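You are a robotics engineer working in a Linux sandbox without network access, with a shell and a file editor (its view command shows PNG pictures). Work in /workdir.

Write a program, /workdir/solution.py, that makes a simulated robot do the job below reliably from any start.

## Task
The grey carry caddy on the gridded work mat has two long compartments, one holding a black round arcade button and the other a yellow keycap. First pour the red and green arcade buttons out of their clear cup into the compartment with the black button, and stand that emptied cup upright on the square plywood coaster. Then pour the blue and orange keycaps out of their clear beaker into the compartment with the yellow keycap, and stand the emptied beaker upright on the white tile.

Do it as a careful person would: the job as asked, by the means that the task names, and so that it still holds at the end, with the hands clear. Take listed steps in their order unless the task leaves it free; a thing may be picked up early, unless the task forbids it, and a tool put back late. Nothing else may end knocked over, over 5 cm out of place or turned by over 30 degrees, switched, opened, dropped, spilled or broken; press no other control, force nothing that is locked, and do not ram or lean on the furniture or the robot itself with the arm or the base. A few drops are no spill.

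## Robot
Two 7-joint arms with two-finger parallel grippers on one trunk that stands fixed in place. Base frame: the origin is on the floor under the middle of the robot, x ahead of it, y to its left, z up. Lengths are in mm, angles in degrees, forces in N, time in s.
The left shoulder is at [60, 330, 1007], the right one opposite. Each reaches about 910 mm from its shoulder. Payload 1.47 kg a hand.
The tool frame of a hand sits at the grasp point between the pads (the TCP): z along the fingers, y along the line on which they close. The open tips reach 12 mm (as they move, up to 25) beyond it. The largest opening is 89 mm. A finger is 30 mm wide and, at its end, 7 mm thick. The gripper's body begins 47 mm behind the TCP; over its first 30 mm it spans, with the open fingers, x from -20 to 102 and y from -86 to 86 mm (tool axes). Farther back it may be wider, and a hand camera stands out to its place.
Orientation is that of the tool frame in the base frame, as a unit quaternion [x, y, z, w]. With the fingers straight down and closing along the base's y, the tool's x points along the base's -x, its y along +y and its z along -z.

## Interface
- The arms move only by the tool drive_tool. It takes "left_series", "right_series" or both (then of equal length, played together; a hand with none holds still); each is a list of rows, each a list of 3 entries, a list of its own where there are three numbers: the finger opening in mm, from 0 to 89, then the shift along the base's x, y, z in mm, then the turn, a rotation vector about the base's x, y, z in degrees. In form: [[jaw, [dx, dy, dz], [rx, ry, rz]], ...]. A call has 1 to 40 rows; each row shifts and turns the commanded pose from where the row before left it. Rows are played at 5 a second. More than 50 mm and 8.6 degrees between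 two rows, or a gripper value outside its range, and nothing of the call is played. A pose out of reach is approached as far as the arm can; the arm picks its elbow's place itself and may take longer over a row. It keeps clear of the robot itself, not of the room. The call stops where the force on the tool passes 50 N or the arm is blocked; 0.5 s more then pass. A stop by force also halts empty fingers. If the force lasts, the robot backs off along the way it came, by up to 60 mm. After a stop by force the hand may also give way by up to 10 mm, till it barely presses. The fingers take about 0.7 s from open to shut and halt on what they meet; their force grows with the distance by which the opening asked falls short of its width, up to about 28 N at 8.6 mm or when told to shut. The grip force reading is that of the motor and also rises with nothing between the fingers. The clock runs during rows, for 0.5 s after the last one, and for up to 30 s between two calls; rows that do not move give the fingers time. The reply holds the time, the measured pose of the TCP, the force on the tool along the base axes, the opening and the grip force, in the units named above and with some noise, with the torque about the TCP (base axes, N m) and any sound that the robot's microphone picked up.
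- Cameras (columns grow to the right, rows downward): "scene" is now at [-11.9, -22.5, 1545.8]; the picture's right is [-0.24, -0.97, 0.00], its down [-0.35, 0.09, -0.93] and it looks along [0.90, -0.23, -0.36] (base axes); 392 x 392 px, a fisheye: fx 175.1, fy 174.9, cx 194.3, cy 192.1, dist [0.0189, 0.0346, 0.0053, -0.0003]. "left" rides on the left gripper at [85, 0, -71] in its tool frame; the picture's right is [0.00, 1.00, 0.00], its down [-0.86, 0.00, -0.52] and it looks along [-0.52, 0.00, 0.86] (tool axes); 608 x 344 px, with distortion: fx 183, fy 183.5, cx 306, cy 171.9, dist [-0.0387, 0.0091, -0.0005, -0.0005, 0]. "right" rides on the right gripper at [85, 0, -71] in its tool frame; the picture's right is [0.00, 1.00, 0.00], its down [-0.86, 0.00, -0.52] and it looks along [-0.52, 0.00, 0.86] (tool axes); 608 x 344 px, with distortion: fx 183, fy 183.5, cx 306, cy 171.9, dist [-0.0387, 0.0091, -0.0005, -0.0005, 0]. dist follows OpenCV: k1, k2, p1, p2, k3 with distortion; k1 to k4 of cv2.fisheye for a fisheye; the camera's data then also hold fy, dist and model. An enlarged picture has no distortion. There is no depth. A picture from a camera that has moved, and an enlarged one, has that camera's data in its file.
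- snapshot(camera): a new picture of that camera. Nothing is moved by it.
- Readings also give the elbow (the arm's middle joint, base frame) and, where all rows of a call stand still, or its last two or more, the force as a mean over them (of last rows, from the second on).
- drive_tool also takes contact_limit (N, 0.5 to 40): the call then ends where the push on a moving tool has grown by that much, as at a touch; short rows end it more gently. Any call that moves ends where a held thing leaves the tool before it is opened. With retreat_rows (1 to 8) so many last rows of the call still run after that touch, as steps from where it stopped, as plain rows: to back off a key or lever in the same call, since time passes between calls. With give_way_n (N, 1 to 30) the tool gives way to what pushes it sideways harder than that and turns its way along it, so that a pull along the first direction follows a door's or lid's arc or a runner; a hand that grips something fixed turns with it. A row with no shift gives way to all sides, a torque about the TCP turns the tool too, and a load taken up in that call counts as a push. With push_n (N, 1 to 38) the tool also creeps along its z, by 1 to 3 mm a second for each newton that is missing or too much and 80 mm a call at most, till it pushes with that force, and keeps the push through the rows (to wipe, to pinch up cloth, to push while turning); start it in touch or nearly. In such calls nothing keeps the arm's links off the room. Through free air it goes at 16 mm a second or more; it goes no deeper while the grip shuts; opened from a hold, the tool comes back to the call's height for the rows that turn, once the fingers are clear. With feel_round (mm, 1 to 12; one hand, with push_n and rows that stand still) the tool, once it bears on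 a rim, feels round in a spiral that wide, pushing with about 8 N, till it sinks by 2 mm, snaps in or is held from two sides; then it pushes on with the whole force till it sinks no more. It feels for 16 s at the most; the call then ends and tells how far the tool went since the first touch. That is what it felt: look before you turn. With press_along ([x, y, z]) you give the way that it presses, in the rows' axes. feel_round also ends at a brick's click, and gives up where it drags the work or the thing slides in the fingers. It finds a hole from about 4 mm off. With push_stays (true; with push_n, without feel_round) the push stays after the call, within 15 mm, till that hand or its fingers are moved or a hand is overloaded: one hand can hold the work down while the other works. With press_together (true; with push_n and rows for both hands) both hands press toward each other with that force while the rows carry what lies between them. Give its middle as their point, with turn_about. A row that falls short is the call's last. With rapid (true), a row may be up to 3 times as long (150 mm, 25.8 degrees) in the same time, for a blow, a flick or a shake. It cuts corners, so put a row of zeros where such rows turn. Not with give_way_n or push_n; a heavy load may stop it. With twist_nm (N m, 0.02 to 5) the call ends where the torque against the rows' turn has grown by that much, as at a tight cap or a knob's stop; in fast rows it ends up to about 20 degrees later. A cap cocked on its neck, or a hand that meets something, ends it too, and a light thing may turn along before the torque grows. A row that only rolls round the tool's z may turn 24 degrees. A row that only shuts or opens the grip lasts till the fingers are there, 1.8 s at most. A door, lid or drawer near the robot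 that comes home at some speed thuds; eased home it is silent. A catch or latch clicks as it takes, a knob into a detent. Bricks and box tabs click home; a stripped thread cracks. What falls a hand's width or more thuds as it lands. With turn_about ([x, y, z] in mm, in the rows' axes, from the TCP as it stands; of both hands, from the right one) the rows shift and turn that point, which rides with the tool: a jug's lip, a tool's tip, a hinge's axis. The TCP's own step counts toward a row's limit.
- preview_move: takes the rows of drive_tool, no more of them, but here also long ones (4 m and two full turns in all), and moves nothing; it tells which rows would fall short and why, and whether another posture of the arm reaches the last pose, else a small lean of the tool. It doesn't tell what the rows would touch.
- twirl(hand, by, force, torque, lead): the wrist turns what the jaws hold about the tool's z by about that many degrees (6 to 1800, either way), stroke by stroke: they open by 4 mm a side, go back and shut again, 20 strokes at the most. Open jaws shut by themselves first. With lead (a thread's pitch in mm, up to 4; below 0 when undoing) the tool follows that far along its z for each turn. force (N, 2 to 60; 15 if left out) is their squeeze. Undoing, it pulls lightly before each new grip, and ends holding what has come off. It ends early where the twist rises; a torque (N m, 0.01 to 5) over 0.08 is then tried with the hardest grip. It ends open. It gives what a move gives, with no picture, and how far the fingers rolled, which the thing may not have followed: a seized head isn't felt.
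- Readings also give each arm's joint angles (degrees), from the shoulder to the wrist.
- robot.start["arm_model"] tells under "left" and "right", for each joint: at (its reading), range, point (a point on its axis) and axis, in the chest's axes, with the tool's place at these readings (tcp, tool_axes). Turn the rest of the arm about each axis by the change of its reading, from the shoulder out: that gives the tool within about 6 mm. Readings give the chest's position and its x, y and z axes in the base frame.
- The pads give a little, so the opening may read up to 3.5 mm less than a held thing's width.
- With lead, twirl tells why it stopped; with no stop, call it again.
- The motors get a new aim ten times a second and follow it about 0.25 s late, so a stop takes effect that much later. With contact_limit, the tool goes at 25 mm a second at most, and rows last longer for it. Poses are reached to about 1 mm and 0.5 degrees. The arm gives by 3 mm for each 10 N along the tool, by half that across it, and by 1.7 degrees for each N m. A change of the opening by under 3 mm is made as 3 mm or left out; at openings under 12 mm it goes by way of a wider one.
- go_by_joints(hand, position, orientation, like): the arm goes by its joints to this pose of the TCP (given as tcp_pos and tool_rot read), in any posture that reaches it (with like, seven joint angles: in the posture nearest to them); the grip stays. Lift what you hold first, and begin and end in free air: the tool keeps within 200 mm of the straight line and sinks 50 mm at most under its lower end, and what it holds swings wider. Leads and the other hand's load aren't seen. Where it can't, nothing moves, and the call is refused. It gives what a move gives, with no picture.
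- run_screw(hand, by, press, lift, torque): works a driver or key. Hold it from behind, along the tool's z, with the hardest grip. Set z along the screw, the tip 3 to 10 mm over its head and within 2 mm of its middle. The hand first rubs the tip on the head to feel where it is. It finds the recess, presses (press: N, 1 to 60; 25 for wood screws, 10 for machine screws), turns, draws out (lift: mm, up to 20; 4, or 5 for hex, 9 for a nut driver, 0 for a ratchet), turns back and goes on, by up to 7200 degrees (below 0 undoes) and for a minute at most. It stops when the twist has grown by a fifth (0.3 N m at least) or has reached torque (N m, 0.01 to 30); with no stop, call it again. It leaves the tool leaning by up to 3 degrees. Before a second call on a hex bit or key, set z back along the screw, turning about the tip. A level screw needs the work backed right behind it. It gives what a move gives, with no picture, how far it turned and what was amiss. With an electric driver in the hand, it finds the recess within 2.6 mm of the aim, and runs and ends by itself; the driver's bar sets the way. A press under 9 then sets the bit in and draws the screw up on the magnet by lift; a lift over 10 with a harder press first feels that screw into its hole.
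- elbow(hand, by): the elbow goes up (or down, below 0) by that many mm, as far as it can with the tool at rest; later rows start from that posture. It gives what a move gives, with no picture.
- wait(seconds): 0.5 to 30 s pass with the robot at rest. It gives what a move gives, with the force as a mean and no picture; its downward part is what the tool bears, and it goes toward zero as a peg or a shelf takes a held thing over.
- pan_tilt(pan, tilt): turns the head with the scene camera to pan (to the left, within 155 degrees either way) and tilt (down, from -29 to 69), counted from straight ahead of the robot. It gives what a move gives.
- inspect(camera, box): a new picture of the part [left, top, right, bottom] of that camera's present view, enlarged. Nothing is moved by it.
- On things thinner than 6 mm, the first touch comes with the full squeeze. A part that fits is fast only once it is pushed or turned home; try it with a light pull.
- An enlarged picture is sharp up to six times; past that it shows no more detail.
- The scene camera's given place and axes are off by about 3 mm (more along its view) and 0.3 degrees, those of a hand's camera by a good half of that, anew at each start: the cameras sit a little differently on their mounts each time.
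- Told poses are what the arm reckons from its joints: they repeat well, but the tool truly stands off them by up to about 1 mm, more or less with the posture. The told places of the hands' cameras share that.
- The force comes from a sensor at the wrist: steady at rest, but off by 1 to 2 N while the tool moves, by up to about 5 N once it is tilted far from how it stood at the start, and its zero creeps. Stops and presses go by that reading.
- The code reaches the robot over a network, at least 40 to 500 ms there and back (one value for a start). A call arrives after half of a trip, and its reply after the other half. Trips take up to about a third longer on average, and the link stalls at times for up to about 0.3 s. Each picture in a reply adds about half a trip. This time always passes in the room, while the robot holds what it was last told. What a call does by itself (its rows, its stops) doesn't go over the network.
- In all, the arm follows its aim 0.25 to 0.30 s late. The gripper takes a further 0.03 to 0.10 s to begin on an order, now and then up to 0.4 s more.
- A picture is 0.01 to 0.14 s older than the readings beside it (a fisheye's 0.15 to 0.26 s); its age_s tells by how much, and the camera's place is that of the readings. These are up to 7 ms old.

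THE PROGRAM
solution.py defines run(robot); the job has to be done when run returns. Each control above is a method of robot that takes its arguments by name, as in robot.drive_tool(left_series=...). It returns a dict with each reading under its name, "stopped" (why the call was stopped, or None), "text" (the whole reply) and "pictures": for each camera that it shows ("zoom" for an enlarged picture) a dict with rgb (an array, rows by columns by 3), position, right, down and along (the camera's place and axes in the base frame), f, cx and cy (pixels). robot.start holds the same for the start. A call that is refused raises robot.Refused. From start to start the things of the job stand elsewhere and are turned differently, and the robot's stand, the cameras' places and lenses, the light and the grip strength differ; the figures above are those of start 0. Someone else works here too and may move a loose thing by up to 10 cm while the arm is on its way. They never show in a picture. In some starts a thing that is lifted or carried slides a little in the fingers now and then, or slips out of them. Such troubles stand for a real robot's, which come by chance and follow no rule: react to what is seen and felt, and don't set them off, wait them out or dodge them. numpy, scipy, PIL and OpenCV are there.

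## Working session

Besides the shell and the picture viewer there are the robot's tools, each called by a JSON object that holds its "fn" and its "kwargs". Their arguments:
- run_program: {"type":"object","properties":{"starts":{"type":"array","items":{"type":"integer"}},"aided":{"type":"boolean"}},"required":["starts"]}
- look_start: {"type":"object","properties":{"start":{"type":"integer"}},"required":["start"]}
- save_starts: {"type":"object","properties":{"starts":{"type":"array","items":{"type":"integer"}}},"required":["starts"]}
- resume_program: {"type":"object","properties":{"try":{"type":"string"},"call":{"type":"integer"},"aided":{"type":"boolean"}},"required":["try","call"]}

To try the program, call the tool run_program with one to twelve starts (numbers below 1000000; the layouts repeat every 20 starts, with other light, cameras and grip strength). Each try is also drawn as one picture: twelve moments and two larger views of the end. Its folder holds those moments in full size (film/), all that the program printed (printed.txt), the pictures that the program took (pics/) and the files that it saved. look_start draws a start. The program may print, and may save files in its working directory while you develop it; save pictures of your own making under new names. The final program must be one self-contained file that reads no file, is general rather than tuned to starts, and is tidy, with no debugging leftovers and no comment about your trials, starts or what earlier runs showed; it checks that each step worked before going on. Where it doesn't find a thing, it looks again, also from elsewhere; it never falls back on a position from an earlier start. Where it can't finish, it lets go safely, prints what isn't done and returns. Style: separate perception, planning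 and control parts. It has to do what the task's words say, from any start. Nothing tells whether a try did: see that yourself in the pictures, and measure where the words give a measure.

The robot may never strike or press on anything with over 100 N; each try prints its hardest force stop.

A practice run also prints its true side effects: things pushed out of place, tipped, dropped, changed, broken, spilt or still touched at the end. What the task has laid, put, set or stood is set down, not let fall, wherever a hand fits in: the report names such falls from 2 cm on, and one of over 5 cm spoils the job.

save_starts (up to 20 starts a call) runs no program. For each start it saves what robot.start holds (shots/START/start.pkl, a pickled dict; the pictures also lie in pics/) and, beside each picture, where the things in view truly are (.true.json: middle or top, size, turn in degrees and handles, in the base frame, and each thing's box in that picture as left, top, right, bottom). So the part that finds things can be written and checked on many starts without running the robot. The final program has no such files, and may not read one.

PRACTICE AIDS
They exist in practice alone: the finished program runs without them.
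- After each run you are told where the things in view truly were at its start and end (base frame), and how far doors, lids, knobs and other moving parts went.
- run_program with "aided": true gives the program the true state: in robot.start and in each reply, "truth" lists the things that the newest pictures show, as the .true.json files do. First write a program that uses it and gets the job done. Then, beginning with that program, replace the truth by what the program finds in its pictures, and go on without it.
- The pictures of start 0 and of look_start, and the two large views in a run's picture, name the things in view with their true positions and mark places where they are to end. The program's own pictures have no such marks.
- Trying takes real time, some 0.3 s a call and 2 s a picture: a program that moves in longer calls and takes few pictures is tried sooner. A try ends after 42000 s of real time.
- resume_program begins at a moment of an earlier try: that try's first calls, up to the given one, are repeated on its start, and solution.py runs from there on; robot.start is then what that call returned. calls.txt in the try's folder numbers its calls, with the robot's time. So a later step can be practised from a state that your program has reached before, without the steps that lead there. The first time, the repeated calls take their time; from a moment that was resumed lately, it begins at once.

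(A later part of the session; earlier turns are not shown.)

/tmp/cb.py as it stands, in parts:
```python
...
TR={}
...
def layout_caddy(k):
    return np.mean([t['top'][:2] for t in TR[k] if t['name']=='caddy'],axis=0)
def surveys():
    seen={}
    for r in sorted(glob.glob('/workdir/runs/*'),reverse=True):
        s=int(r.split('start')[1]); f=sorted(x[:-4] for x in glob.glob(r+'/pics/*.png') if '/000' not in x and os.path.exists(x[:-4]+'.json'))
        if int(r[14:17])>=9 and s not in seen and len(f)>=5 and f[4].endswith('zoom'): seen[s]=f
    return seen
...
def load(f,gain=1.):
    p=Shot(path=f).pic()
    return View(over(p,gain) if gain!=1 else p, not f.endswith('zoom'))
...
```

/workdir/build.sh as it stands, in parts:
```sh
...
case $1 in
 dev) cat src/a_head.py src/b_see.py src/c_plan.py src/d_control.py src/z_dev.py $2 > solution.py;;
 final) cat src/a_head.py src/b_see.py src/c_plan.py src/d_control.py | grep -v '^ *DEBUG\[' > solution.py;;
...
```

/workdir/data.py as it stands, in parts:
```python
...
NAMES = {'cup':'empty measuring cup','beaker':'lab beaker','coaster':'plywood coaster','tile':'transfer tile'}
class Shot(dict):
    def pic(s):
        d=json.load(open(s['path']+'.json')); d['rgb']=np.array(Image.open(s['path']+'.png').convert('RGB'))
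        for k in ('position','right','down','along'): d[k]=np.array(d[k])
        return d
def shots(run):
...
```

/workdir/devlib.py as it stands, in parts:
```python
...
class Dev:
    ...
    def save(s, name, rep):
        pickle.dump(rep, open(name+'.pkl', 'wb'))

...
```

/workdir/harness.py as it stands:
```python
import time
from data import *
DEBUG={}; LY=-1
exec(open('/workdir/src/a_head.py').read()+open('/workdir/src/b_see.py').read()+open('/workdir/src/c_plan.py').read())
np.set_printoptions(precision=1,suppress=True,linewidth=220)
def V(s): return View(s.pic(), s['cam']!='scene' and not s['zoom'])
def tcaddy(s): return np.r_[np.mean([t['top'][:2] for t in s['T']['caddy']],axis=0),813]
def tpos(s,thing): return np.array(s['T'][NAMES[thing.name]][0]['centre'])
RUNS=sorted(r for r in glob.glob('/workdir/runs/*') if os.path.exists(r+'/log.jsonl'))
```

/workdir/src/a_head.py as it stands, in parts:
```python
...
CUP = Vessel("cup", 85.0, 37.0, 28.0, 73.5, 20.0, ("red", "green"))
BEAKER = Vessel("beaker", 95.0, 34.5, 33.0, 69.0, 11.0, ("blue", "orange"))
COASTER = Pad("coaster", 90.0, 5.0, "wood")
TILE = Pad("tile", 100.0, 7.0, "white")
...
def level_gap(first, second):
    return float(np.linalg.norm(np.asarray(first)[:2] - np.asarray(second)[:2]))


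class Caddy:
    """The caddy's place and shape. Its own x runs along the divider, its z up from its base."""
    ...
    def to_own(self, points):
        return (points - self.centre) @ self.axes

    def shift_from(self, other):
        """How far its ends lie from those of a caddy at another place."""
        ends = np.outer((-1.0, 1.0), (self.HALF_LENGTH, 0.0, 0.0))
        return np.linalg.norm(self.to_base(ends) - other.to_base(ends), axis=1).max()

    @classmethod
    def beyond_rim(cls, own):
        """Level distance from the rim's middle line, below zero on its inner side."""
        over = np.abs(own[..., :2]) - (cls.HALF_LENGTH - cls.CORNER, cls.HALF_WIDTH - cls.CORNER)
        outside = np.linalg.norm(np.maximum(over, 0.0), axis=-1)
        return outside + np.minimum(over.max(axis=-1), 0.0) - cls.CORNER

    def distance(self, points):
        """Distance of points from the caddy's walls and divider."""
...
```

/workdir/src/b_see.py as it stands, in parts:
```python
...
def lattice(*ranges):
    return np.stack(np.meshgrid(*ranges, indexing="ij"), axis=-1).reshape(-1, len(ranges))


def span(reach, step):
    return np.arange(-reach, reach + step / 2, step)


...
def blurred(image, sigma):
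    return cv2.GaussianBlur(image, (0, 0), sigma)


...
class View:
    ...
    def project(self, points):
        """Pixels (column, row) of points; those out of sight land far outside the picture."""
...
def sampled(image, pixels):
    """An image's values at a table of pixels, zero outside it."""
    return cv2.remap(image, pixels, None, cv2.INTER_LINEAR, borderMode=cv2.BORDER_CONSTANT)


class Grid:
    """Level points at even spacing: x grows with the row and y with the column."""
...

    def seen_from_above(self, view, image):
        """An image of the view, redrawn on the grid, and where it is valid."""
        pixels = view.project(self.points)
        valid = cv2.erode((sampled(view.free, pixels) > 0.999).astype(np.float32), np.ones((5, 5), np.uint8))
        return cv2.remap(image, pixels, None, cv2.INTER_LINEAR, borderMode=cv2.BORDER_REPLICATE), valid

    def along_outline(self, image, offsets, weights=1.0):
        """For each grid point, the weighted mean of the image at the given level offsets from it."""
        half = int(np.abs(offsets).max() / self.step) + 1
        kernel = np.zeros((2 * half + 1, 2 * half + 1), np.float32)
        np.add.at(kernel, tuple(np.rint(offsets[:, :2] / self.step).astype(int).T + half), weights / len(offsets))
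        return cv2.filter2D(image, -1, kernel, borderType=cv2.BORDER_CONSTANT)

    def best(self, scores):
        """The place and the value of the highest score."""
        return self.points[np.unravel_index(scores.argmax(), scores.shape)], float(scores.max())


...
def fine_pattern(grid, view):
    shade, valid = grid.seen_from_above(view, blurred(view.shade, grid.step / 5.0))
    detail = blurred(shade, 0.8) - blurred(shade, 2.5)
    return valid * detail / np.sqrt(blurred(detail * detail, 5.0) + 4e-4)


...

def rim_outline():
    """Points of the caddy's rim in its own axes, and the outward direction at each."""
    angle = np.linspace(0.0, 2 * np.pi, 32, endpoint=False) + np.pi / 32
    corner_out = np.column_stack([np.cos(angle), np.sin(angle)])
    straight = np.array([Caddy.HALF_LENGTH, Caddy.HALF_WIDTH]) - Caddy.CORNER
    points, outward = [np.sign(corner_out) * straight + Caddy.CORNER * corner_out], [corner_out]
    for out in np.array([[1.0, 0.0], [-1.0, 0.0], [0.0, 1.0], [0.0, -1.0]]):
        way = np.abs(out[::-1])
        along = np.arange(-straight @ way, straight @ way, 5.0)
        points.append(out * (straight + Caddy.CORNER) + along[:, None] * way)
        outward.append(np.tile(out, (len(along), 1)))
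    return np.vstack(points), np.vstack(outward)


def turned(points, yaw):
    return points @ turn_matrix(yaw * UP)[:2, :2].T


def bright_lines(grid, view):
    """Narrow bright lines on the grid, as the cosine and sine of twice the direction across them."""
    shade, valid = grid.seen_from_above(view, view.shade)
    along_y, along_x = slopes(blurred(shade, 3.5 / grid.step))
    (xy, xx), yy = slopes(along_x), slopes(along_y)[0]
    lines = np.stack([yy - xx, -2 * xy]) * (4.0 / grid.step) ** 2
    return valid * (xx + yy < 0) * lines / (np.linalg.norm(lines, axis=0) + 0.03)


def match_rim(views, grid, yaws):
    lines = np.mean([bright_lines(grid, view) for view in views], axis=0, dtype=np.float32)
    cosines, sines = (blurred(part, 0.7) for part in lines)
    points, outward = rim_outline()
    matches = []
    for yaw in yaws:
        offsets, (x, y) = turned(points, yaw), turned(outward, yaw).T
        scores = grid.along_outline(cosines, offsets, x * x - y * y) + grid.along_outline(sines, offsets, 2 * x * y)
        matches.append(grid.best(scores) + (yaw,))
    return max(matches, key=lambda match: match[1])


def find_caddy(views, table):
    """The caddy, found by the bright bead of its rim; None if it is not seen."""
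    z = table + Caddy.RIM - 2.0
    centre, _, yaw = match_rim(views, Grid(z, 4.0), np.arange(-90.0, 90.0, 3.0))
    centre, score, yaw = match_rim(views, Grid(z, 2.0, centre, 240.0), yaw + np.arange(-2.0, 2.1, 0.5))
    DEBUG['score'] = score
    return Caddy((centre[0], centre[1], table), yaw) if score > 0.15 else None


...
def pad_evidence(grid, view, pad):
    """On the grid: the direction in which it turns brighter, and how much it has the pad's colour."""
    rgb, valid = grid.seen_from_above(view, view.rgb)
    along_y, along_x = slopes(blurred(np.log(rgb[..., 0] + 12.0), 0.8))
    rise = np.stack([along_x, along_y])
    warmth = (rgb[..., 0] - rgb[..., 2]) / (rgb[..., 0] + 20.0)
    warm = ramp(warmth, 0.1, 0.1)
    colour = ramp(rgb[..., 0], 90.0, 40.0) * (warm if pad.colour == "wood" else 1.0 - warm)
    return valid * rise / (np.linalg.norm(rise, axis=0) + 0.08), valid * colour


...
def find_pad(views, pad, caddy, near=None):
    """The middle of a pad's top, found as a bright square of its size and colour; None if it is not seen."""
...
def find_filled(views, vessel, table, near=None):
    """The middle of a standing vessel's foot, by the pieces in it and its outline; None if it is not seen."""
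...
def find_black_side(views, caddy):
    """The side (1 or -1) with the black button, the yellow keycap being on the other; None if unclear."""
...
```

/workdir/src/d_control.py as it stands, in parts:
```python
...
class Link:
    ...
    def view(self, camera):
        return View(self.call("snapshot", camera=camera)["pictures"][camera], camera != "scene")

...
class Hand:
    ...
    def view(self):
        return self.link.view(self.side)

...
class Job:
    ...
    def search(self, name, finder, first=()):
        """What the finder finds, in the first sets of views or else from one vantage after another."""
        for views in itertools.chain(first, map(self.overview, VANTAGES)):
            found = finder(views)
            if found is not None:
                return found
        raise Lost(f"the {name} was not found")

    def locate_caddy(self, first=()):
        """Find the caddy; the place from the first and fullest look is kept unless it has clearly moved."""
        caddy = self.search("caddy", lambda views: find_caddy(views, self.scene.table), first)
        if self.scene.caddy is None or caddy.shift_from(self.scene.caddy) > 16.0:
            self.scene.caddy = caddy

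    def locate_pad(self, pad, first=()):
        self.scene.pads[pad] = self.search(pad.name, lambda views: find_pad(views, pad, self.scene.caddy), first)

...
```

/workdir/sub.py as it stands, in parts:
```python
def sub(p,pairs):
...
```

```bash
cd /workdir && cat sub.py && python3 - <<'EOF'
from sub import sub
sub('src/b_see.py',[
(('def rim_outline():','def turned('),'''def rim_side(half_length, half_width):
    """Points along one side of the rim, `half_length` out along x, and the outward direction at each."""
    straight = half_width - Caddy.CORNER
    along = span(straight + Caddy.CORNER * np.pi / 4, 5.0)
    on_straight = np.clip(along, -straight, straight)
    angle = (along - on_straight) / Caddy.CORNER
    outward = np.column_stack([np.cos(angle), np.sin(angle)])
    return lattice([half_length - Caddy.CORNER], on_straight) + Caddy.CORNER * outward, outward


'''),
(('def match_rim(','def find_caddy('),'''def match_rim(views, grid, yaws):
    """The best place, score and yaw. The sides' scores are multiplied, so that all four have to show."""
    def side_score(points, outward, out):
        offsets, (x, y) = turned(points, out), turned(outward, out).T
        score = grid.along_outline(cosines, offsets, x * x - y * y) + grid.along_outline(sines, offsets, 2 * x * y)
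        return np.maximum(score, 0.0) + 0.02

    lines = np.mean([bright_lines(grid, view) for view in views], axis=0, dtype=np.float32)
    cosines, sines = (blurred(part, 0.7) for part in lines)
    sides = 2 * [rim_side(Caddy.HALF_LENGTH, Caddy.HALF_WIDTH), rim_side(Caddy.HALF_WIDTH, Caddy.HALF_LENGTH)]
    matches = []
    for yaw in yaws:
        scores = [side_score(*side, yaw + 90.0 * k) for k, side in enumerate(sides)]
        matches.append(grid.best(np.prod(scores, axis=0) ** 0.25) + (yaw,))
    return max(matches, key=lambda match: match[1])


'''),
('''    def seen_from_above(self, view, image):
        """An image of the view, redrawn on the grid, and where it is valid."""
        pixels = view.project(self.points)
        valid = cv2.erode((sampled(view.free, pixels) > 0.999).astype(np.float32), np.ones((5, 5), np.uint8))''',
'''    def seen_from_above(self, view, image, mask):
        """An image of the view, redrawn on the grid, and where that lies within the mask."""
        pixels = view.project(self.points)
        valid = cv2.erode((sampled(mask, pixels) > 0.999).astype(np.float32), np.ones((5, 5), np.uint8))'''),
('blurred(view.shade, grid.step / 5.0))','blurred(view.shade, grid.step / 5.0), view.free)'),
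('grid.seen_from_above(view, view.shade)','grid.seen_from_above(view, view.shade, view.off_palm)'),
('grid.seen_from_above(view, view.rgb)','grid.seen_from_above(view, view.rgb, view.free)'),
])
EOF
sed -n '/^# ---- the caddy/,/^# ---- the pads/p' src/b_see.py
```

```text
def sub(p,pairs):
    s=open('/workdir/src/'+p).read()
    for a,b in pairs:
        if isinstance(a,tuple):
            i=s.index(a[0]); j=s.index(a[1],i); s=s[:i]+b+s[j:]
        else:
            assert s.count(a)==1,(p,a,s.count(a))
            s=s.replace(a,b)
    open('/workdir/src/'+p,'w').write(s)
# ---- the caddy


def rim_outline():
    """Points of the caddy's rim in its own axes, and the outward direction at each."""
    angle = np.linspace(0.0, 2 * np.pi, 32, endpoint=False) + np.pi / 32
    corner_out = np.column_stack([np.cos(angle), np.sin(angle)])
    straight = np.array([Caddy.HALF_LENGTH, Caddy.HALF_WIDTH]) - Caddy.CORNER
    points, outward = [np.sign(corner_out) * straight + Caddy.CORNER * corner_out], [corner_out]
    for out in np.array([[1.0, 0.0], [-1.0, 0.0], [0.0, 1.0], [0.0, -1.0]]):
        way = np.abs(out[::-1])
        along = np.arange(-straight @ way, straight @ way, 5.0)
        points.append(out * (straight + Caddy.CORNER) + along[:, None] * way)
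        outward.append(np.tile(out, (len(along), 1)))
    return np.vstack(points), np.vstack(outward)


def turned(points, yaw):
    return points @ turn_matrix(yaw * UP)[:2, :2].T


def bright_lines(grid, view):
    """Narrow bright lines on the grid, as the cosine and sine of twice the direction across them."""
    shade, valid = grid.seen_from_above(view, view.shade)
    along_y, along_x = slopes(blurred(shade, 3.5 / grid.step))
    (xy, xx), yy = slopes(along_x), slopes(along_y)[0]
    lines = np.stack([yy - xx, -2 * xy]) * (4.0 / grid.step) ** 2
    return valid * (xx + yy < 0) * lines / (np.linalg.norm(lines, axis=0) + 0.03)


def match_rim(views, grid, yaws):
    lines = np.mean([bright_lines(grid, view) for view in views], axis=0, dtype=np.float32)
    cosines, sines = (blurred(part, 0.7) for part in lines)
    points, outward = rim_outline()
    matches = []
    for yaw in yaws:
        offsets, (x, y) = turned(points, yaw), turned(outward, yaw).T
        scores = grid.along_outline(cosines, offsets, x * x - y * y) + grid.along_outline(sines, offsets, 2 * x * y)
        matches.append(grid.best(scores) + (yaw,))
    return max(matches, key=lambda match: match[1])


def find_caddy(views, table):
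    """The caddy, found by the bright bead of its rim; None if it is not seen."""
    z = table + Caddy.RIM - 2.0
    centre, _, yaw = match_rim(views, Grid(z, 4.0), np.arange(-90.0, 90.0, 3.0))
    centre, score, yaw = match_rim(views, Grid(z, 2.0, centre, 240.0), yaw + np.arange(-2.0, 2.1, 0.5))
    DEBUG['score'] = score
    return Caddy((centre[0], centre[1], table), yaw) if score > 0.15 else None


# ---- the padsTraceback (most recent call last):
  File "<stdin>", line 2, in <module>
  File "/workdir/sub.py", line 2, in sub
    s=open('/workdir/src/'+p).read()
      ~~~~^^^^^^^^^^^^^^^^^^^
FileNotFoundError: [Errno 2] No such file or directory: '/workdir/src/src/b_see.py'
```

{"fn": "save_starts", "kwargs": {"starts": [1000,1001,1002,1003,1004,1005,1006,1007,1008,1009,1010,1011,1012,1013,1014,1015,1016,1017,1018,1019]}}

```text
shots/1000: start.pkl, pics/000_scene.true.json, pics/000_right.true.json, pics/000_left.true.json
shots/1001: start.pkl, pics/000_scene.true.json, pics/000_right.true.json, pics/000_left.true.json
shots/1002: start.pkl, pics/000_scene.true.json, pics/000_right.true.json, pics/000_left.true.json
shots/1003: start.pkl, pics/000_scene.true.json, pics/000_right.true.json, pics/000_left.true.json
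shots/1004: start.pkl, pics/000_scene.true.json, pics/000_right.true.json, pics/000_left.true.json
shots/1005: start.pkl, pics/000_scene.true.json, pics/000_right.true.json, pics/000_left.true.json
shots/1006: start.pkl, pics/000_scene.true.json, pics/000_right.true.json, pics/000_left.true.json
shots/1007: start.pkl, pics/000_scene.true.json, pics/000_right.true.json, pics/000_left.true.json
shots/1008: start.pkl, pics/000_scene.true.json, pics/000_right.true.json, pics/000_left.true.json
shots/1009: start.pkl, pics/000_scene.true.json, pics/000_right.true.json, pics/000_left.true.json
shots/1010: start.pkl, pics/000_scene.true.json, pics/000_right.true.json, pics/000_left.true.json
shots/1011: start.pkl, pics/000_scene.true.json, pics/000_right.true.json, pics/000_left.true.json
shots/1012: start.pkl, pics/000_scene.true.json, pics/000_right.true.json, pics/000_left.true.json
shots/1013: start.pkl, pics/000_scene.true.json, pics/000_right.true.json, pics/000_left.true.json
shots/1014: start.pkl, pics/000_scene.true.json, pics/000_right.true.json, pics/000_left.true.json
shots/1015: start.pkl, pics/000_scene.true.json, pics/000_right.true.json, pics/000_left.true.json
shots/1016: start.pkl, pics/000_scene.true.json, pics/000_right.true.json, pics/000_left.true.json
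shots/1017: start.pkl, pics/000_scene.true.json, pics/000_right.true.json, pics/000_left.true.json
shots/1018: start.pkl, pics/000_scene.true.json, pics/000_right.true.json, pics/000_left.true.json
shots/1019: start.pkl, pics/000_scene.true.json, pics/000_right.true.json, pics/000_left.true.json
```

```bash
cd /workdir && python3 - <<'EOF'
from sub import sub
sub('b_see.py',[
(('def rim_outline():','def turned('),'''def rim_side(half_length, half_width):
    """Points along the side of the rim that lies `half_length` out along x, and the outward direction at each."""
    straight = half_width - Caddy.CORNER
    along = span(straight + Caddy.CORNER * np.pi / 4, 5.0)
    on_straight = np.clip(along, -straight, straight)
    angle = (along - on_straight) / Caddy.CORNER
    outward = np.column_stack([np.cos(angle), np.sin(angle)])
    return lattice([half_length - Caddy.CORNER], on_straight) + Caddy.CORNER * outward, outward


'''),
(('def match_rim(','def find_caddy('),'''def match_rim(views, grid, yaws):
    """The best place, score and yaw. The sides' scores are multiplied, so that all four have to show."""
    def side_score(points, outward, out):
        offsets, (x, y) = turned(points, out), turned(outward, out).T
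        score = grid.along_outline(cosines, offsets, x * x - y * y) + grid.along_outline(sines, offsets, 2 * x * y)
        return np.maximum(score, 0.0) + 0.02

    lines = np.mean([bright_lines(grid, view) for view in views], axis=0, dtype=np.float32)
    cosines, sines = (blurred(part, 0.7) for part in lines)
    sides = 2 * [rim_side(Caddy.HALF_LENGTH, Caddy.HALF_WIDTH), rim_side(Caddy.HALF_WIDTH, Caddy.HALF_LENGTH)]
    matches = []
    for yaw in yaws:
        scores = [side_score(*side, yaw + 90.0 * k) for k, side in enumerate(sides)]
        matches.append(grid.best(np.prod(scores, axis=0) ** 0.25) + (yaw,))
    return max(matches, key=lambda match: match[1])


'''),
('''    def seen_from_above(self, view, image):
        """An image of the view, redrawn on the grid, and where it is valid."""
        pixels = view.project(self.points)
        valid = cv2.erode((sampled(view.free, pixels) > 0.999).astype(np.float32), np.ones((5, 5), np.uint8))''',
'''    def seen_from_above(self, view, image, mask):
        """An image of the view, redrawn on the grid, and where that lies within the mask."""
        pixels = view.project(self.points)
        valid = cv2.erode((sampled(mask, pixels) > 0.999).astype(np.float32), np.ones((5, 5), np.uint8))'''),
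('blurred(view.shade, grid.step / 5.0))','blurred(view.shade, grid.step / 5.0), view.free)'),
('grid.seen_from_above(view, view.shade)','grid.seen_from_above(view, view.shade, view.off_palm)'),
('grid.seen_from_above(view, view.rgb)','grid.seen_from_above(view, view.rgb, view.free)'),
])
EOF
python3 - <<'EOF'
import glob,numpy as np
from PIL import Image
out=[]
for f in sorted(glob.glob('/workdir/shots/1???/pics/*.png')):
    a=np.array(Image.open(f).convert('RGB')); out.append((round(a.mean()),round(float((a.min(2)>245).mean()),2),f[15:]))
out.sort(); print(len(out),out[:4]); print(out[-5:])
EOF
```

```text
60 [(83, 0.0, '1000/pics/000_scene.png'), (89, 0.0, '1013/pics/000_scene.png'), (89, 0.0, '1019/pics/000_scene.png'), (92, 0.0, '1017/pics/000_scene.png')]
[(133, 0.01, '1003/pics/000_left.png'), (137, 0.01, '1003/pics/000_right.png'), (139, 0.01, '1016/pics/000_left.png'), (141, 0.02, '1014/pics/000_left.png'), (149, 0.04, '1000/pics/000_right.png')]
```

{"fn": "save_starts", "kwargs": {"starts": [1020,1040,1060,1080,1100,1120,1021,1022,1023,1024,1025,1026,1027,1028,1029,1030,1031,1032,1033,1034]}}

```text
shots/1020: start.pkl, pics/000_scene.true.json, pics/000_right.true.json, pics/000_left.true.json
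shots/1040: start.pkl, pics/000_scene.true.json, pics/000_right.true.json, pics/000_left.true.json
shots/1060: start.pkl, pics/000_scene.true.json, pics/000_right.true.json, pics/000_left.true.json
shots/1080: start.pkl, pics/000_scene.true.json, pics/000_right.true.json, pics/000_left.true.json
shots/1100: start.pkl, pics/000_scene.true.json, pics/000_right.true.json, pics/000_left.true.json
shots/1120: start.pkl, pics/000_scene.true.json, pics/000_right.true.json, pics/000_left.true.json
shots/1021: start.pkl, pics/000_scene.true.json, pics/000_right.true.json, pics/000_left.true.json
shots/1022: start.pkl, pics/000_scene.true.json, pics/000_right.true.json, pics/000_left.true.json
shots/1023: start.pkl, pics/000_scene.true.json, pics/000_right.true.json, pics/000_left.true.json
shots/1024: start.pkl, pics/000_scene.true.json, pics/000_right.true.json, pics/000_left.true.json
shots/1025: start.pkl, pics/000_scene.true.json, pics/000_right.true.json, pics/000_left.true.json
shots/1026: start.pkl, pics/000_scene.true.json, pics/000_right.true.json, pics/000_left.true.json
shots/1027: start.pkl, pics/000_scene.true.json, pics/000_right.true.json, pics/000_left.true.json
shots/1028: start.pkl, pics/000_scene.true.json, pics/000_right.true.json, pics/000_left.true.json
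shots/1029: start.pkl, pics/000_scene.true.json, pics/000_right.true.json, pics/000_left.true.json
shots/1030: start.pkl, pics/000_scene.true.json, pics/000_right.true.json, pics/000_left.true.json
shots/1031: start.pkl, pics/000_scene.true.json, pics/000_right.true.json, pics/000_left.true.json
shots/1032: start.pkl, pics/000_scene.true.json, pics/000_right.true.json, pics/000_left.true.json
shots/1033: start.pkl, pics/000_scene.true.json, pics/000_right.true.json, pics/000_left.true.json
shots/1034: start.pkl, pics/000_scene.true.json, pics/000_right.true.json, pics/000_left.true.json
```

```bash
cd /workdir && python3 - <<'EOF'
import glob,numpy as np
from PIL import Image
out=[]
for f in sorted(glob.glob('/workdir/shots/1???/pics/*.png')):
    a=np.array(Image.open(f).convert('RGB')); out.append((round(a.mean()),round(float((a.min(2)>245).mean()),2),f[15:]))
out.sort(); print(len(out),out[:4]); print(out[-5:])
EOF
cat > /tmp/cb4.py <<'EOF'
# all caddy looks of all logged runs, plain and with an overexposed head
import sys; sys.path.insert(0,'/tmp')
from cb import *
from multiprocessing import Pool
def sets():
    out=[]; seen=set()
    for r in reversed(RUNS):
        s=int(r.split('start')[1])
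        if s in seen or int(r[14:17])<9: continue
        seen.add(s); sh=shots(r)
        if len(sh)<5: continue
        out.append((s,'survey',[x['path'] for x in sh[:5]]))
        later=[]
        for k,x in enumerate(sh):
            if x['zoom'] and 'locate_caddy' in x['stack']:
                later.append([x['path']]+[y['path'] for y in sh[k+1:k+3] if 'overview' in y['stack'] and not y['zoom'] and y['n']-x['n']<4])
        out+=[(s,'later',g) for g in later[:4]]
    return out
def job(a):
    s,kind,f,gain=a; cv2.setNumThreads(1)
    views=[load(x,gain if x.endswith('zoom') and s else 1) for x in f]; t=time.time()
    c=find_caddy(views,812.); sc=DEBUG['score']; t=time.time()-t
    e=None if c is None else (c.centre[:2]-layout_caddy(s%20)).round().tolist()+[c.yaw]
    return s,kind,len(f),gain,round(sc,2),e,round(t,1),f[0][14:]
if __name__=='__main__':
    J=[x+(g,) for x in sets() for g in (1,6)]; print(len(J))
    with Pool(2) as p: R=p.map(job,J)
    pickle.dump(R,open('/tmp/cb4.pkl','wb'))
    for kind in ('survey','later'):
        for g in (1,6):
            Q=[r for r in R if r[1]==kind and r[3]==g]; ok=[r for r in Q if r[5] and np.hypot(*r[5][:2])<12 and abs(r[5][2])<2.1]
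            print(kind,g,len(ok),'/',len(Q),'scores',np.percentile([r[4] for r in ok],[0,5,50]).round(2).tolist(),'err',np.abs([r[5] for r in ok]).max(0),'t',np.mean([r[6] for r in Q]))
            for r in Q:
                if r not in ok: print('   ',r)
EOF
time python3 /tmp/cb4.py
```

```text
120 [(83, 0.0, '1000/pics/000_scene.png'), (88, 0.0, '1025/pics/000_scene.png'), (89, 0.0, '1013/pics/000_scene.png'), (89, 0.0, '1019/pics/000_scene.png')]
[(139, 0.01, '1016/pics/000_left.png'), (139, 0.01, '1028/pics/000_right.png'), (141, 0.02, '1014/pics/000_left.png'), (141, 0.02, '1026/pics/000_left.png'), (149, 0.04, '1000/pics/000_right.png')]
418
survey 1 43 / 43 scores [0.33, 0.44, 0.52] err [4.  4.  0.5] t 2.0581395348837206
survey 6 43 / 43 scores [0.33, 0.43, 0.5] err [6. 4. 0.] t 2.053488372093023
later 1 164 / 166 scores [0.29, 0.37, 0.48] err [10.  8.  1.] t 2.013253012048193
    (11, 'later', 2, 1, 0.38, [12.0, -2.0, np.float64(0.0)], 1.9, '019_start11/pics/032_zoom')
    (27, 'later', 2, 1, 0.28, [16.0, -4.0, np.float64(0.0)], 2.3, '010_start27/pics/032_zoom')
later 6 161 / 166 scores [0.21, 0.3, 0.42] err [10.  8.  1.] t 2.019879518072289
    (34, 'later', 2, 6, 0.24, [-70.0, -0.0, np.float64(1.0)], 2.0, '011_start34/pics/037_zoom')
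    (34, 'later', 2, 6, 0.21, [92.0, 380.0, np.float64(-90.0)], 2.1, '011_start34/pics/044_zoom')
    (42, 'later', 2, 6, 0.19, [-120.0, -58.0, np.float64(-88.5)], 2.1, '010_start42/pics/063_zoom')
    (22, 'later', 2, 6, 0.28, [-74.0, -0.0, np.float64(1.0)], 2.1, '009_start22/pics/031_zoom')
    (22, 'later', 2, 6, 0.26, [-122.0, -50.0, np.float64(-89.5)], 2.1, '009_start22/pics/037_zoom')
real	7m29.806s
user	14m24.369s
sys	0m6.384s
```

```bash
cd /workdir && python3 - <<'EOF'
from sub import sub
sub('b_see.py',[
('def match_rim(views, grid, yaws):','def match_rim(views, grid, yaws, known):'),
('''        matches.append(grid.best(np.prod(scores, axis=0) ** 0.25) + (yaw,))
''','''        unmoved = known is not None and known.lies_at(grid.points, yaw)
        matches.append(grid.best(np.prod(scores, axis=0) ** 0.25 * (1.0 + 0.5 * unmoved)) + (yaw,))
'''),
(('def find_caddy(','# ---- the pads'),'''def find_caddy(views, table, known=None):
    """The caddy, found by the bright bead of its rim: the known one unless it has clearly moved; None if not seen."""
    z = table + Caddy.RIM - 2.0
    centre, _, yaw = match_rim(views, Grid(z, 4.0), np.arange(-90.0, 90.0, 3.0), known)
    centre, score, yaw = match_rim(views, Grid(z, 2.0, centre, 240.0), yaw + span(2.0, 0.5), known)
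    DEBUG['score'] = score
    if score < 0.22:
        return None
    return known if known is not None and known.lies_at(centre, yaw) else Caddy((centre[0], centre[1], table), yaw)


'''),
])
sub('a_head.py',[
(('    def shift_from(','    @classmethod'),'''    def lies_at(self, centres, yaw):
        """Whether it lies at the given places with the given yaw, as nearly as a look can tell."""
        turn = abs((yaw - self.yaw + 90.0) % 180.0 - 90.0)
        return (np.linalg.norm(centres[..., :2] - self.centre[:2], axis=-1) < 14.0) & (turn < 2.5)

'''),
])
sub('d_control.py',[
(('    def locate_caddy(','    def locate_pad('),'''    def locate_caddy(self, first=()):
        table, known = self.scene.table, self.scene.caddy
        self.scene.caddy = self.search("caddy", lambda views: find_caddy(views, table, known), first)

'''),
])
EOF
cat > /tmp/cb5.py <<'EOF'
import sys; sys.path.insert(0,'/tmp')
from cb4 import *
def job2(a):
    s,kind,f,gain,shift=a; cv2.setNumThreads(1)
    views=[load(x,gain if x.endswith('zoom') and s else 1) for x in f]
    known=Caddy(np.r_[layout_caddy(s%20)+shift[:2],812.],shift[2])
    c=find_caddy(views,812.,known)
    return s,gain,shift,round(DEBUG['score'],2),'kept' if c is known else None if c is None else (c.centre[:2]-layout_caddy(s%20)).round().tolist()+[float(c.yaw)]
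if __name__=='__main__':
    A=[x for x in sets() if x[1]=='later']; rng=np.random.default_rng(0)
    J=[x+(g,(-3,2,0)) for x in A if x[0] in (11,27,34,42,22) for g in (1,6)]
    J+=[A[k]+(1,sh) for sh in ((30,0,0),(-30,0,0),(70,0,0),(-70,0,0),(0,25,0),(0,-58,0),(0,0,8),(100,0,0)) for k in rng.choice(len(A),4)]
    with Pool(2) as p: R=p.map(job2,J)
    print([r for r in R if r[2]==(-3,2,0) and r[4]!='kept'], min(r[3] for r in R if r[4]=='kept'))
    for r in R:
        if r[2]!=(-3,2,0): print(r)
EOF
time python3 /tmp/cb5.py
```

```text
[] 0.32
(27, 1, (30, 0, 0), 0.41, [-2.0, -4.0, -0.5])
(35, 1, (30, 0, 0), 0.51, [-3.0, -6.0, 0.0])
(49, 1, (30, 0, 0), 0.52, [-2.0, -4.0, 0.0])
(59, 1, (30, 0, 0), 0.59, [0.0, -0.0, 0.0])
(13, 1, (-30, 0, 0), 0.65, [0.0, 0.0, 0.0])
(6, 1, (-30, 0, 0), 0.46, [2.0, 0.0, 0.0])
(14, 1, (-30, 0, 0), 0.41, [6.0, -0.0, 0.0])
(9, 1, (-30, 0, 0), 0.53, [2.0, 0.0, 0.0])
(12, 1, (70, 0, 0), 0.58, [2.0, 0.0, 0.0])
(28, 1, (70, 0, 0), 0.53, [0.0, -0.0, 0.0])
(34, 1, (70, 0, 0), 0.42, [4.0, 2.0, 0.5])
(24, 1, (70, 0, 0), 0.37, [4.0, 6.0, 1.0])
(49, 1, (-70, 0, 0), 0.49, [0.0, -4.0, 0.0])
(36, 1, (-70, 0, 0), 0.57, [4.0, -4.0, 0.0])
(22, 1, (-70, 0, 0), 0.58, [0.0, -0.0, 0.0])
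(32, 1, (-70, 0, 0), 0.4, [2.0, 0.0, 0.0])
(35, 1, (0, 25, 0), 0.42, [-1.0, -8.0, 0.0])
(43, 1, (0, 25, 0), 0.61, [-2.0, 0.0, 0.0])
(43, 1, (0, 25, 0), 0.63, [-2.0, 0.0, 0.0])
(23, 1, (0, 25, 0), 0.59, [0.0, -2.0, 0.0])
(5, 1, (0, -58, 0), 0.47, [2.0, 2.0, 0.0])
(28, 1, (0, -58, 0), 0.53, [0.0, -0.0, 0.0])
(42, 1, (0, -58, 0), 0.33, [6.0, 2.0, 0.0])
(9, 1, (0, -58, 0), 0.5, [6.0, 2.0, 0.0])
(45, 1, (0, 0, 8), 0.52, [-2.0, 2.0, 0.0])
(26, 1, (0, 0, 8), 0.38, [-2.0, -2.0, 1.0])
(43, 1, (0, 0, 8), 0.63, [-2.0, 0.0, 0.0])
(6, 1, (0, 0, 8), 0.51, [2.0, 0.0, 0.0])
(30, 1, (100, 0, 0), 0.38, [0.0, 2.0, 0.0])
(32, 1, (100, 0, 0), 0.4, [2.0, 0.0, 0.0])
(27, 1, (100, 0, 0), 0.29, [-2.0, -4.0, 0.5])
(12, 1, (100, 0, 0), 0.58, [2.0, 0.0, 0.0])
real	1m22.779s
user	2m40.149s
sys	0m0.743s
```

```bash
cd /workdir && cat > /tmp/cb6.py <<'EOF'
import sys; sys.path.insert(0,'/tmp')
from cb import *
import harness
from multiprocessing import Pool
def true_of(s,thing):
    t=[t for t in TR[s%20] if t['name']==NAMES[thing.name]]
    if not t:
        for cam in ('left','right'):
            t+=[u for u in (lambda j: j if isinstance(j,list) else j['things'])(json.load(open(f'/workdir/shots/{s%20}/pics/000_{cam}.true.json'))) if u['name']==NAMES[thing.name]]
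    return np.array(t[0].get('centre') or t[0].get('middle')) if t else None
_best=Grid.best; _ce=contents_evidence
def job(a):
    s,f,gain=a; cv2.setNumThreads(1)
    views=[load(f[4],gain if s else 1)]+[load(x) for x in f[:4]]
    caddy=Caddy(np.r_[layout_caddy(s%20),812.],0.); out=[]
    for pad in (COASTER,TILE):
        c=true_of(s,pad)
        if c is None: out.append('?'); continue
        Grid.best=_best; p=find_pad(views,pad,caddy); a=max(DEBUG['score'])
        Grid.best=lambda g,sc:_best(g,np.where(np.linalg.norm(g.points[...,:2]-c[:2],axis=-1)<30,-1,sc))
        find_pad(views,pad,caddy); b=max(DEBUG['score']); Grid.best=_best
        out.append((a,b,None if p is None else round(level_gap(p,c))))
    for v in (CUP,BEAKER):
        c=true_of(s,v)
        if c is None: out.append('?'); continue
        harness.contents_evidence=_ce; p=find_filled(views,v,812.); a=DEBUG['score']
        harness.contents_evidence=lambda w,ve,g:[e*(np.linalg.norm(g.points[...,:2]-c[:2],axis=-1).ravel()>45) for e in _ce(w,ve,g)]
        q=find_filled(views,v,812.); b=DEBUG['score']; harness.contents_evidence=_ce
        out.append((a,b if q is not None else '-',None if p is None else round(level_gap(p,c))))
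    side=find_black_side(views[:1],caddy); out.append((side,DEBUG['score']))
    return s,gain,out
if __name__=='__main__':
    S=surveys(); J=[(s,S[s],1) for s in sorted(S)]+[(s,S[s],6) for s in range(54,66)]
    with Pool(2) as p:
        R=p.map(job,J)
    pickle.dump(R,open('/tmp/cb6.pkl','wb'))
    for r in R: print(str(r).replace(' ',''))
EOF
timeout 3000 python3 /tmp/cb6.py > /tmp/cb6.txt 2>&1; cat /tmp/cb6.txt
```

```text
(0,1,[(0.7,0.21,5),(0.77,0.28,0),((1.0,0.52),'-',1),((1.0,0.39),'-',1),(-1,-1.57)])
(1,1,[(0.76,0.26,2),(0.68,0.18,2),((1.0,0.57),'-',3),((1.0,0.34),'-',2),(-1,-1.58)])
(3,1,[(0.75,0.26,2),(0.74,0.18,4),((1.0,0.59),'-',3),((1.0,0.41),'-',3),(-1,-1.69)])
(4,1,[(0.72,0.24,5),(0.71,0.22,1),((1.0,0.5),'-',2),((1.0,0.44),'-',1),(-1,-1.76)])
(5,1,[(0.75,0.25,9),(0.79,0.19,2),((1.0,0.57),'-',2),((1.0,0.38),'-',1),(-1,-1.83)])
(6,1,[(0.74,0.22,4),(0.71,0.17,3),((1.0,0.63),'-',3),((1.0,0.39),'-',0),(-1,-1.81)])
(8,1,[(0.73,0.22,6),(0.66,0.24,0),((1.0,0.55),'-',3),((1.0,0.43),'-',1),(-1,-1.73)])
(9,1,[(0.67,0.25,2),(0.68,0.2,4),((1.0,0.53),'-',2),((1.0,0.39),'-',4),(-1,-1.79)])
(11,1,[(0.72,0.2,1),(0.7,0.17,5),((1.0,0.53),'-',1),((1.0,0.39),'-',4),(-1,-1.0)])
(12,1,[(0.75,0.24,3),(0.75,0.18,4),((1.0,0.57),'-',4),((1.0,0.5),'-',3),(-1,-1.84)])
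(13,1,[(0.76,0.25,3),(0.63,0.19,2),((1.0,0.55),'-',2),((1.0,0.35),'-',1),(-1,-1.79)])
(14,1,[(0.69,0.22,3),(0.74,0.26,4),((1.0,0.58),'-',0),((1.0,0.33),'-',2),(-1,-1.27)])
(21,1,[(0.74,0.25,5),(0.76,0.22,2),((1.0,0.53),'-',4),((1.0,0.37),'-',4),(-1,-1.64)])
(22,1,[(0.36,0.23,None),(0.69,0.27,0),((1.0,0.56),'-',1),((1.0,0.34),'-',2),(-1,-1.02)])
(23,1,[(0.74,0.27,2),(0.75,0.17,4),((1.0,0.59),'-',2),((1.0,0.41),'-',1),(-1,-1.76)])
(24,1,[(0.75,0.23,3),(0.74,0.18,5),((1.0,0.51),'-',3),((1.0,0.39),'-',3),(-1,-1.91)])
(25,1,[(0.75,0.25,3),(0.78,0.18,4),((1.0,0.61),'-',2),((1.0,0.42),'-',3),(-1,-1.73)])
(26,1,[(0.72,0.2,3),(0.73,0.17,4),((1.0,0.66),'-',2),((1.0,0.43),'-',4),(-1,-1.81)])
(27,1,[(0.62,0.22,3),(0.68,0.3,4),((1.0,0.54),'-',2),((1.0,0.3),'-',1),(-1,-1.88)])
(28,1,[(0.73,0.22,2),(0.71,0.18,2),((1.0,0.61),'-',3),((1.0,0.46),'-',1),(-1,-1.68)])
(29,1,[(0.71,0.25,3),(0.7,0.2,3),((1.0,0.55),'-',2),((1.0,0.38),'-',1),(-1,-1.57)])
(30,1,[(0.7,0.23,3),(0.76,0.21,3),((1.0,0.55),'-',4),((1.0,0.43),'-',3),(-1,-1.43)])
(31,1,[(0.72,0.2,1),(0.69,0.16,10),((1.0,0.54),'-',4),((1.0,0.37),'-',3),(-1,-1.1)])
(32,1,[(0.72,0.23,3),(0.69,0.16,4),((1.0,0.54),'-',1),((1.0,0.35),'-',1),(-1,-1.66)])
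(33,1,[(0.69,0.25,1),(0.62,0.2,3),((1.0,0.57),'-',0),((1.0,0.37),'-',2),(-1,-1.85)])
(34,1,[(0.72,0.23,0),(0.7,0.24,1),((1.0,0.55),'-',1),((1.0,0.39),'-',1),(-1,-1.16)])
(35,1,[(0.66,0.22,4),(0.72,0.21,3),((1.0,0.58),'-',3),((1.0,0.42),'-',2),(-1,-1.63)])
(36,1,[(0.7,0.23,1),(0.66,0.22,4),((1.0,0.56),'-',2),((1.0,0.39),'-',4),(-1,-1.71)])
(37,1,[(0.75,0.23,1),(0.69,0.22,3),((1.0,0.61),'-',1),((1.0,0.35),'-',2),(-1,-1.47)])
(40,1,[(0.72,0.25,3),(0.69,0.17,4),((1.0,0.47),'-',3),((1.0,0.34),'-',3),(-1,-1.71)])
(42,1,[(0.38,0.23,None),(0.71,0.24,4),((1.0,0.57),'-',2),((1.0,0.36),'-',3),(-1,-1.03)])
(43,1,[(0.72,0.25,1),(0.75,0.22,2),((1.0,0.63),'-',1),((1.0,0.48),'-',3),(-1,-1.71)])
(44,1,[(0.69,0.23,11),(0.75,0.23,3),((1.0,0.51),'-',4),((1.0,0.44),'-',1),(-1,-1.62)])
(45,1,[(0.74,0.22,4),(0.69,0.17,2),((1.0,0.62),'-',1),((1.0,0.33),'-',1),(-1,-1.71)])
(47,1,[(0.71,0.23,4),(0.7,0.3,2),((1.0,0.55),'-',3),((1.0,0.33),'-',2),(-1,-1.66)])
(48,1,[(0.72,0.27,2),(0.71,0.22,2),((1.0,0.56),'-',0),((1.0,0.45),'-',2),(-1,-1.91)])
(49,1,[(0.71,0.25,3),(0.61,0.21,4),((1.0,0.55),'-',6),((1.0,0.25),'-',4),(-1,-1.85)])
(50,1,[(0.7,0.23,5),(0.77,0.2,2),((1.0,0.55),'-',2),((1.0,0.33),'-',3),(-1,-1.57)])
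(52,1,[(0.72,0.21,8),(0.7,0.17,8),((1.0,0.59),'-',5),((1.0,0.41),'-',3),(-1,-1.59)])
(53,1,[(0.75,0.25,1),(0.62,0.21,5),((1.0,0.56),'-',2),((1.0,0.36),'-',4),(-1,-1.53)])
(54,1,[(0.7,0.22,4),(0.72,0.25,2),((1.0,0.6),'-',3),((1.0,0.4),'-',1),(-1,-1.23)])
(55,1,[(0.71,0.23,3),(0.74,0.22,3),((1.0,0.55),'-',2),((1.0,0.43),'-',2),(-1,-1.65)])
(56,1,[(0.73,0.22,8),(0.69,0.23,5),((1.0,0.55),'-',7),((1.0,0.36),'-',9),(-1,-1.58)])
(57,1,[(0.75,0.23,0),(0.74,0.18,1),((1.0,0.6),'-',1),((1.0,0.4),'-',2),(-1,-1.53)])
(58,1,[(0.69,0.29,4),(0.76,0.18,2),((1.0,0.58),'-',2),((1.0,0.49),'-',3),(-1,-1.86)])
(59,1,[(0.71,0.19,5),(0.77,0.21,4),((1.0,0.48),'-',4),((1.0,0.37),'-',1),(-1,-1.69)])
(60,1,[(0.71,0.25,3),(0.69,0.19,2),((1.0,0.53),'-',3),((1.0,0.39),'-',2),(-1,-1.83)])
(61,1,[(0.73,0.25,0),(0.77,0.22,7),((1.0,0.53),'-',2),((1.0,0.34),'-',5),(-1,-1.34)])
(62,1,[(0.38,0.22,None),(0.72,0.24,2),((1.0,0.59),'-',2),((1.0,0.36),'-',4),(-1,-1.01)])
(63,1,[(0.75,0.27,1),(0.73,0.18,3),((1.0,0.61),'-',2),((1.0,0.43),'-',3),(-1,-1.93)])
(64,1,[(0.65,0.21,13),(0.77,0.22,2),((1.0,0.54),'-',4),((1.0,0.45),'-',2),(-1,-1.85)])
(65,1,[(0.76,0.22,4),(0.7,0.15,1),((1.0,0.62),'-',2),((1.0,0.37),'-',3),(-1,-1.61)])
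(54,6,[(0.7,0.22,3),(0.72,0.25,2),((1.0,0.6),'-',3),((1.0,0.4),'-',1),(-1,-0.9)])
(55,6,[(0.71,0.23,3),(0.74,0.26,3),((1.0,0.55),'-',2),((1.0,0.43),'-',3),(-1,-1.57)])
(56,6,[(0.62,0.22,4),(0.69,0.2,5),((1.0,0.55),'-',7),((1.0,0.36),'-',8),(-1,-1.74)])
(57,6,[(0.75,0.23,0),(0.74,0.2,1),((1.0,0.6),'-',1),((1.0,0.4),'-',2),(-1,-1.57)])
(58,6,[(0.62,0.24,3),(0.76,0.18,2),((1.0,0.58),'-',3),((1.0,0.47),'-',4),(-1,-1.79)])
(59,6,[(0.71,0.19,5),(0.77,0.2,4),((1.0,0.48),'-',4),((1.0,0.38),'-',0),(-1,-1.56)])
(60,6,[(0.7,0.25,4),(0.69,0.18,2),((1.0,0.53),'-',3),((1.0,0.43),'-',1),(-1,-1.76)])
(61,6,[(0.73,0.25,0),(0.77,0.22,7),((1.0,0.53),'-',2),((1.0,0.34),'-',5),(-1,-1.67)])
(62,6,[(0.38,0.22,None),(0.72,0.24,2),((1.0,0.58),'-',2),((1.0,0.41),'-',4),(-1,-0.82)])
(63,6,[(0.75,0.27,1),(0.73,0.25,3),((1.0,0.61),'-',1),((1.0,0.43),'-',3),(-1,-0.96)])
(64,6,[(0.65,0.21,5),(0.77,0.36,2),((1.0,0.54),'-',4),((1.0,0.45),'-',2),(-1,-1.57)])
(65,6,[(0.76,0.22,4),(0.7,0.25,1),((1.0,0.62),'-',2),((1.0,0.37),'-',2),(-1,-1.83)])
```

```bash
cd /workdir && grep -h find_pad runs/017_start62/log.jsonl runs/010_start42/log.jsonl runs/009_start22/log.jsonl | grep coaster | cut -c1-170; cat > /tmp/lz.py <<'EOF'
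import sys; sys.path.insert(0,'/workdir')
from harness import *
import cv2
def lgroups():
    out=[]
    for r in sorted(glob.glob('/workdir/runs/019*')):
        sh=[s for s in shots(r) if 'close_views' in s['stack'] or (s['zoom'] and s['cam']!='scene' and 'look_into' not in s['stack'])]
        pairs=[(a,b) for a,b in zip(sh,sh[1:]) if b['zoom'] and not a['zoom']]
        for cam,v in (('right',CUP),('left',BEAKER)):
            P=[p for p in pairs if p[0]['cam']==cam]
            if not P: continue
            f=np.array([p[1].pic()['f'] for p in P]); cut=(f.min()+f.max())/2
            t=P[-1][1]['T'][NAMES[v.name]][0]
            out.append((r,v,t,[p for p,x in zip(P,f) if x<cut],[p for p,x in zip(P,f) if x>=cut]))
    return out
if __name__=='__main__':
    rows=[]
    for r,v,t,wide,near in lgroups():
        print(r[14:],v.name,t['centre'],t['yaw'],t['tilt'],[(round(p[1].pic()['f']),p[1].pic()['rgb'].shape[:2]) for p in wide+near])
        row=[]
        for p in (wide[:1]+near*4)[:4]:
            im=np.zeros((344,450,3),np.uint8); a=p[1].pic()['rgb'][:344,:450]; im[:a.shape[0],:a.shape[1]]=a; row.append(im)
        if v is BEAKER or len(rows)<1: rows.append(np.hstack(row))
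    Image.fromarray(np.vstack(rows)).save('/workdir/view/a.png')
EOF
python3 /tmp/lz.py
```

```text
{"n": 10, "call": "see", "fn": "find_pad", "what": ["coaster"], "result": null, "debug": {"score": [0.18, 0.34, 0.2, 0.22, 0.38]}, "stack": [], "args": {}}
{"n": 14, "call": "see", "fn": "find_pad", "what": ["coaster"], "result": null, "debug": {"score": [0.18, 0.2, 0.38]}, "stack": [], "args": {}}
{"n": 22, "call": "see", "fn": "find_pad", "what": ["coaster"], "result": null, "debug": {"score": [0.12, 0.28, 0.21]}, "stack": [], "args": {}}
{"n": 30, "call": "see", "fn": "find_pad", "what": ["coaster"], "result": [526.5, -641.5, 815.0], "debug": {"score": [0.65, 0.37, 0.18]}, "stack": [], "args": {}}
{"n": 65, "call": "see", "fn": "find_pad", "what": ["coaster"], "result": [525.0, -633.5, 815.0], "debug": {"score": [0.55]}, "stack": [], "args": {}}
{"n": 70, "call": "see", "fn": "find_pad", "what": ["coaster"], "result": [525.0, -635.0, 815.0], "debug": {"score": [0.31]}, "stack": [], "args": {}}
{"n": 10, "call": "see", "fn": "find_pad", "what": ["coaster"], "result": null, "debug": {"score": [0.1, 0.3, 0.2, 0.21, 0.38]}, "stack": [], "args": {}}
{"n": 14, "call": "see", "fn": "find_pad", "what": ["coaster"], "result": null, "debug": {"score": [0.11, 0.2, 0.38]}, "stack": [], "args": {}}
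{"n": 22, "call": "see", "fn": "find_pad", "what": ["coaster"], "result": null, "debug": {"score": [0.15, 0.34, 0.18]}, "stack": [], "args": {}}
{"n": 30, "call": "see", "fn": "find_pad", "what": ["coaster"], "result": [524.0, -630.5, 818.0], "debug": {"score": [0.62, 0.27, 0.17]}, "stack": [], "args": {}}
{"n": 59, "call": "see", "fn": "find_pad", "what": ["coaster"], "result": [518.5, -633.0, 818.0], "debug": {"score": [0.69]}, "stack": [], "args": {}}
{"n": 61, "call": "see", "fn": "find_pad", "what": ["coaster"], "result": [518.5, -634.5, 818.0], "debug": {"score": [0.47]}, "stack": [], "args": {}}
{"n": 66, "call": "see", "fn": "find_pad", "what": ["coaster"], "result": [517.0, -634.5, 818.0], "debug": {"score": [0.3]}, "stack": [], "args": {}}
{"n": 123, "call": "see", "fn": "find_pad", "what": ["coaster"], "result": [519.5, -633.0, 818.0], "debug": {"score": [0.46]}, "stack": [], "args": {}}
{"n": 10, "call": "see", "fn": "find_pad", "what": ["coaster"], "result": [521.0, -633.5, 815.0], "debug": {"score": [0.28, 0.38, 0.29, 0.31, 0.44]}, "stack": [], "args":
{"n": 39, "call": "see", "fn": "find_pad", "what": ["coaster"], "result": [525.0, -633.5, 815.0], "debug": {"score": [0.63]}, "stack": [], "args": {}}
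{"n": 41, "call": "see", "fn": "find_pad", "what": ["coaster"], "result": [525.0, -633.5, 815.0], "debug": {"score": [0.41]}, "stack": [], "args": {}}
{"n": 46, "call": "see", "fn": "find_pad", "what": ["coaster"], "result": null, "debug": {"score": [0.29]}, "stack": [], "args": {}}
019_start11 cup [789.0, -498.0, 847.0] -49.0 85 [(312, (346, 608)), (292, (346, 608)), (320, (346, 608)), (306, (346, 608)), (630, (346, 608)), (657, (346, 608)), (612, (346, 608))]
019_start11 beaker [654.0, 68.0, 847.0] 8.0 89 [(316, (346, 608)), (288, (346, 608)), (322, (346, 608)), (303, (346, 608)), (601, (346, 608)), (583, (346, 608)), (607, (346, 608))]
019_start3 cup [706.0, -178.0, 847.0] 12.0 85 [(312, (346, 608)), (289, (346, 608)), (320, (346, 608)), (306, (346, 608)), (600, (346, 608)), (567, (346, 608)), (685, (346, 608))]
019_start6 cup [649.0, -298.0, 847.0] -84.0 85 [(314, (346, 608)), (288, (346, 608)), (320, (346, 608)), (304, (346, 608)), (638, (346, 608)), (568, (346, 608)), (657, (346, 608)), (650, (346, 608))]
019_start6 beaker [616.0, 271.0, 848.0] -5.0 89 [(315, (346, 608)), (296, (346, 608)), (319, (346, 608)), (306, (346, 608)), (636, (346, 608)), (563, (346, 608)), (657, (346, 608)), (612, (346, 608))]
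019_start9 cup [635.0, -303.0, 847.0] -96.0 85 [(314, (346, 608)), (295, (346, 608)), (320, (346, 608)), (304, (346, 608)), (649, (346, 608)), (573, (346, 608)), (657, (346, 608)), (649, (346, 608))]
019_start9 beaker [694.0, 461.0, 850.0] 79.0 89 [(313, (346, 608)), (291, (346, 608)), (289, (346, 608)), (320, (346, 608)), (637, (346, 608)), (579, (346, 608)), (613, (346, 608)), (671, (346, 608))]
```

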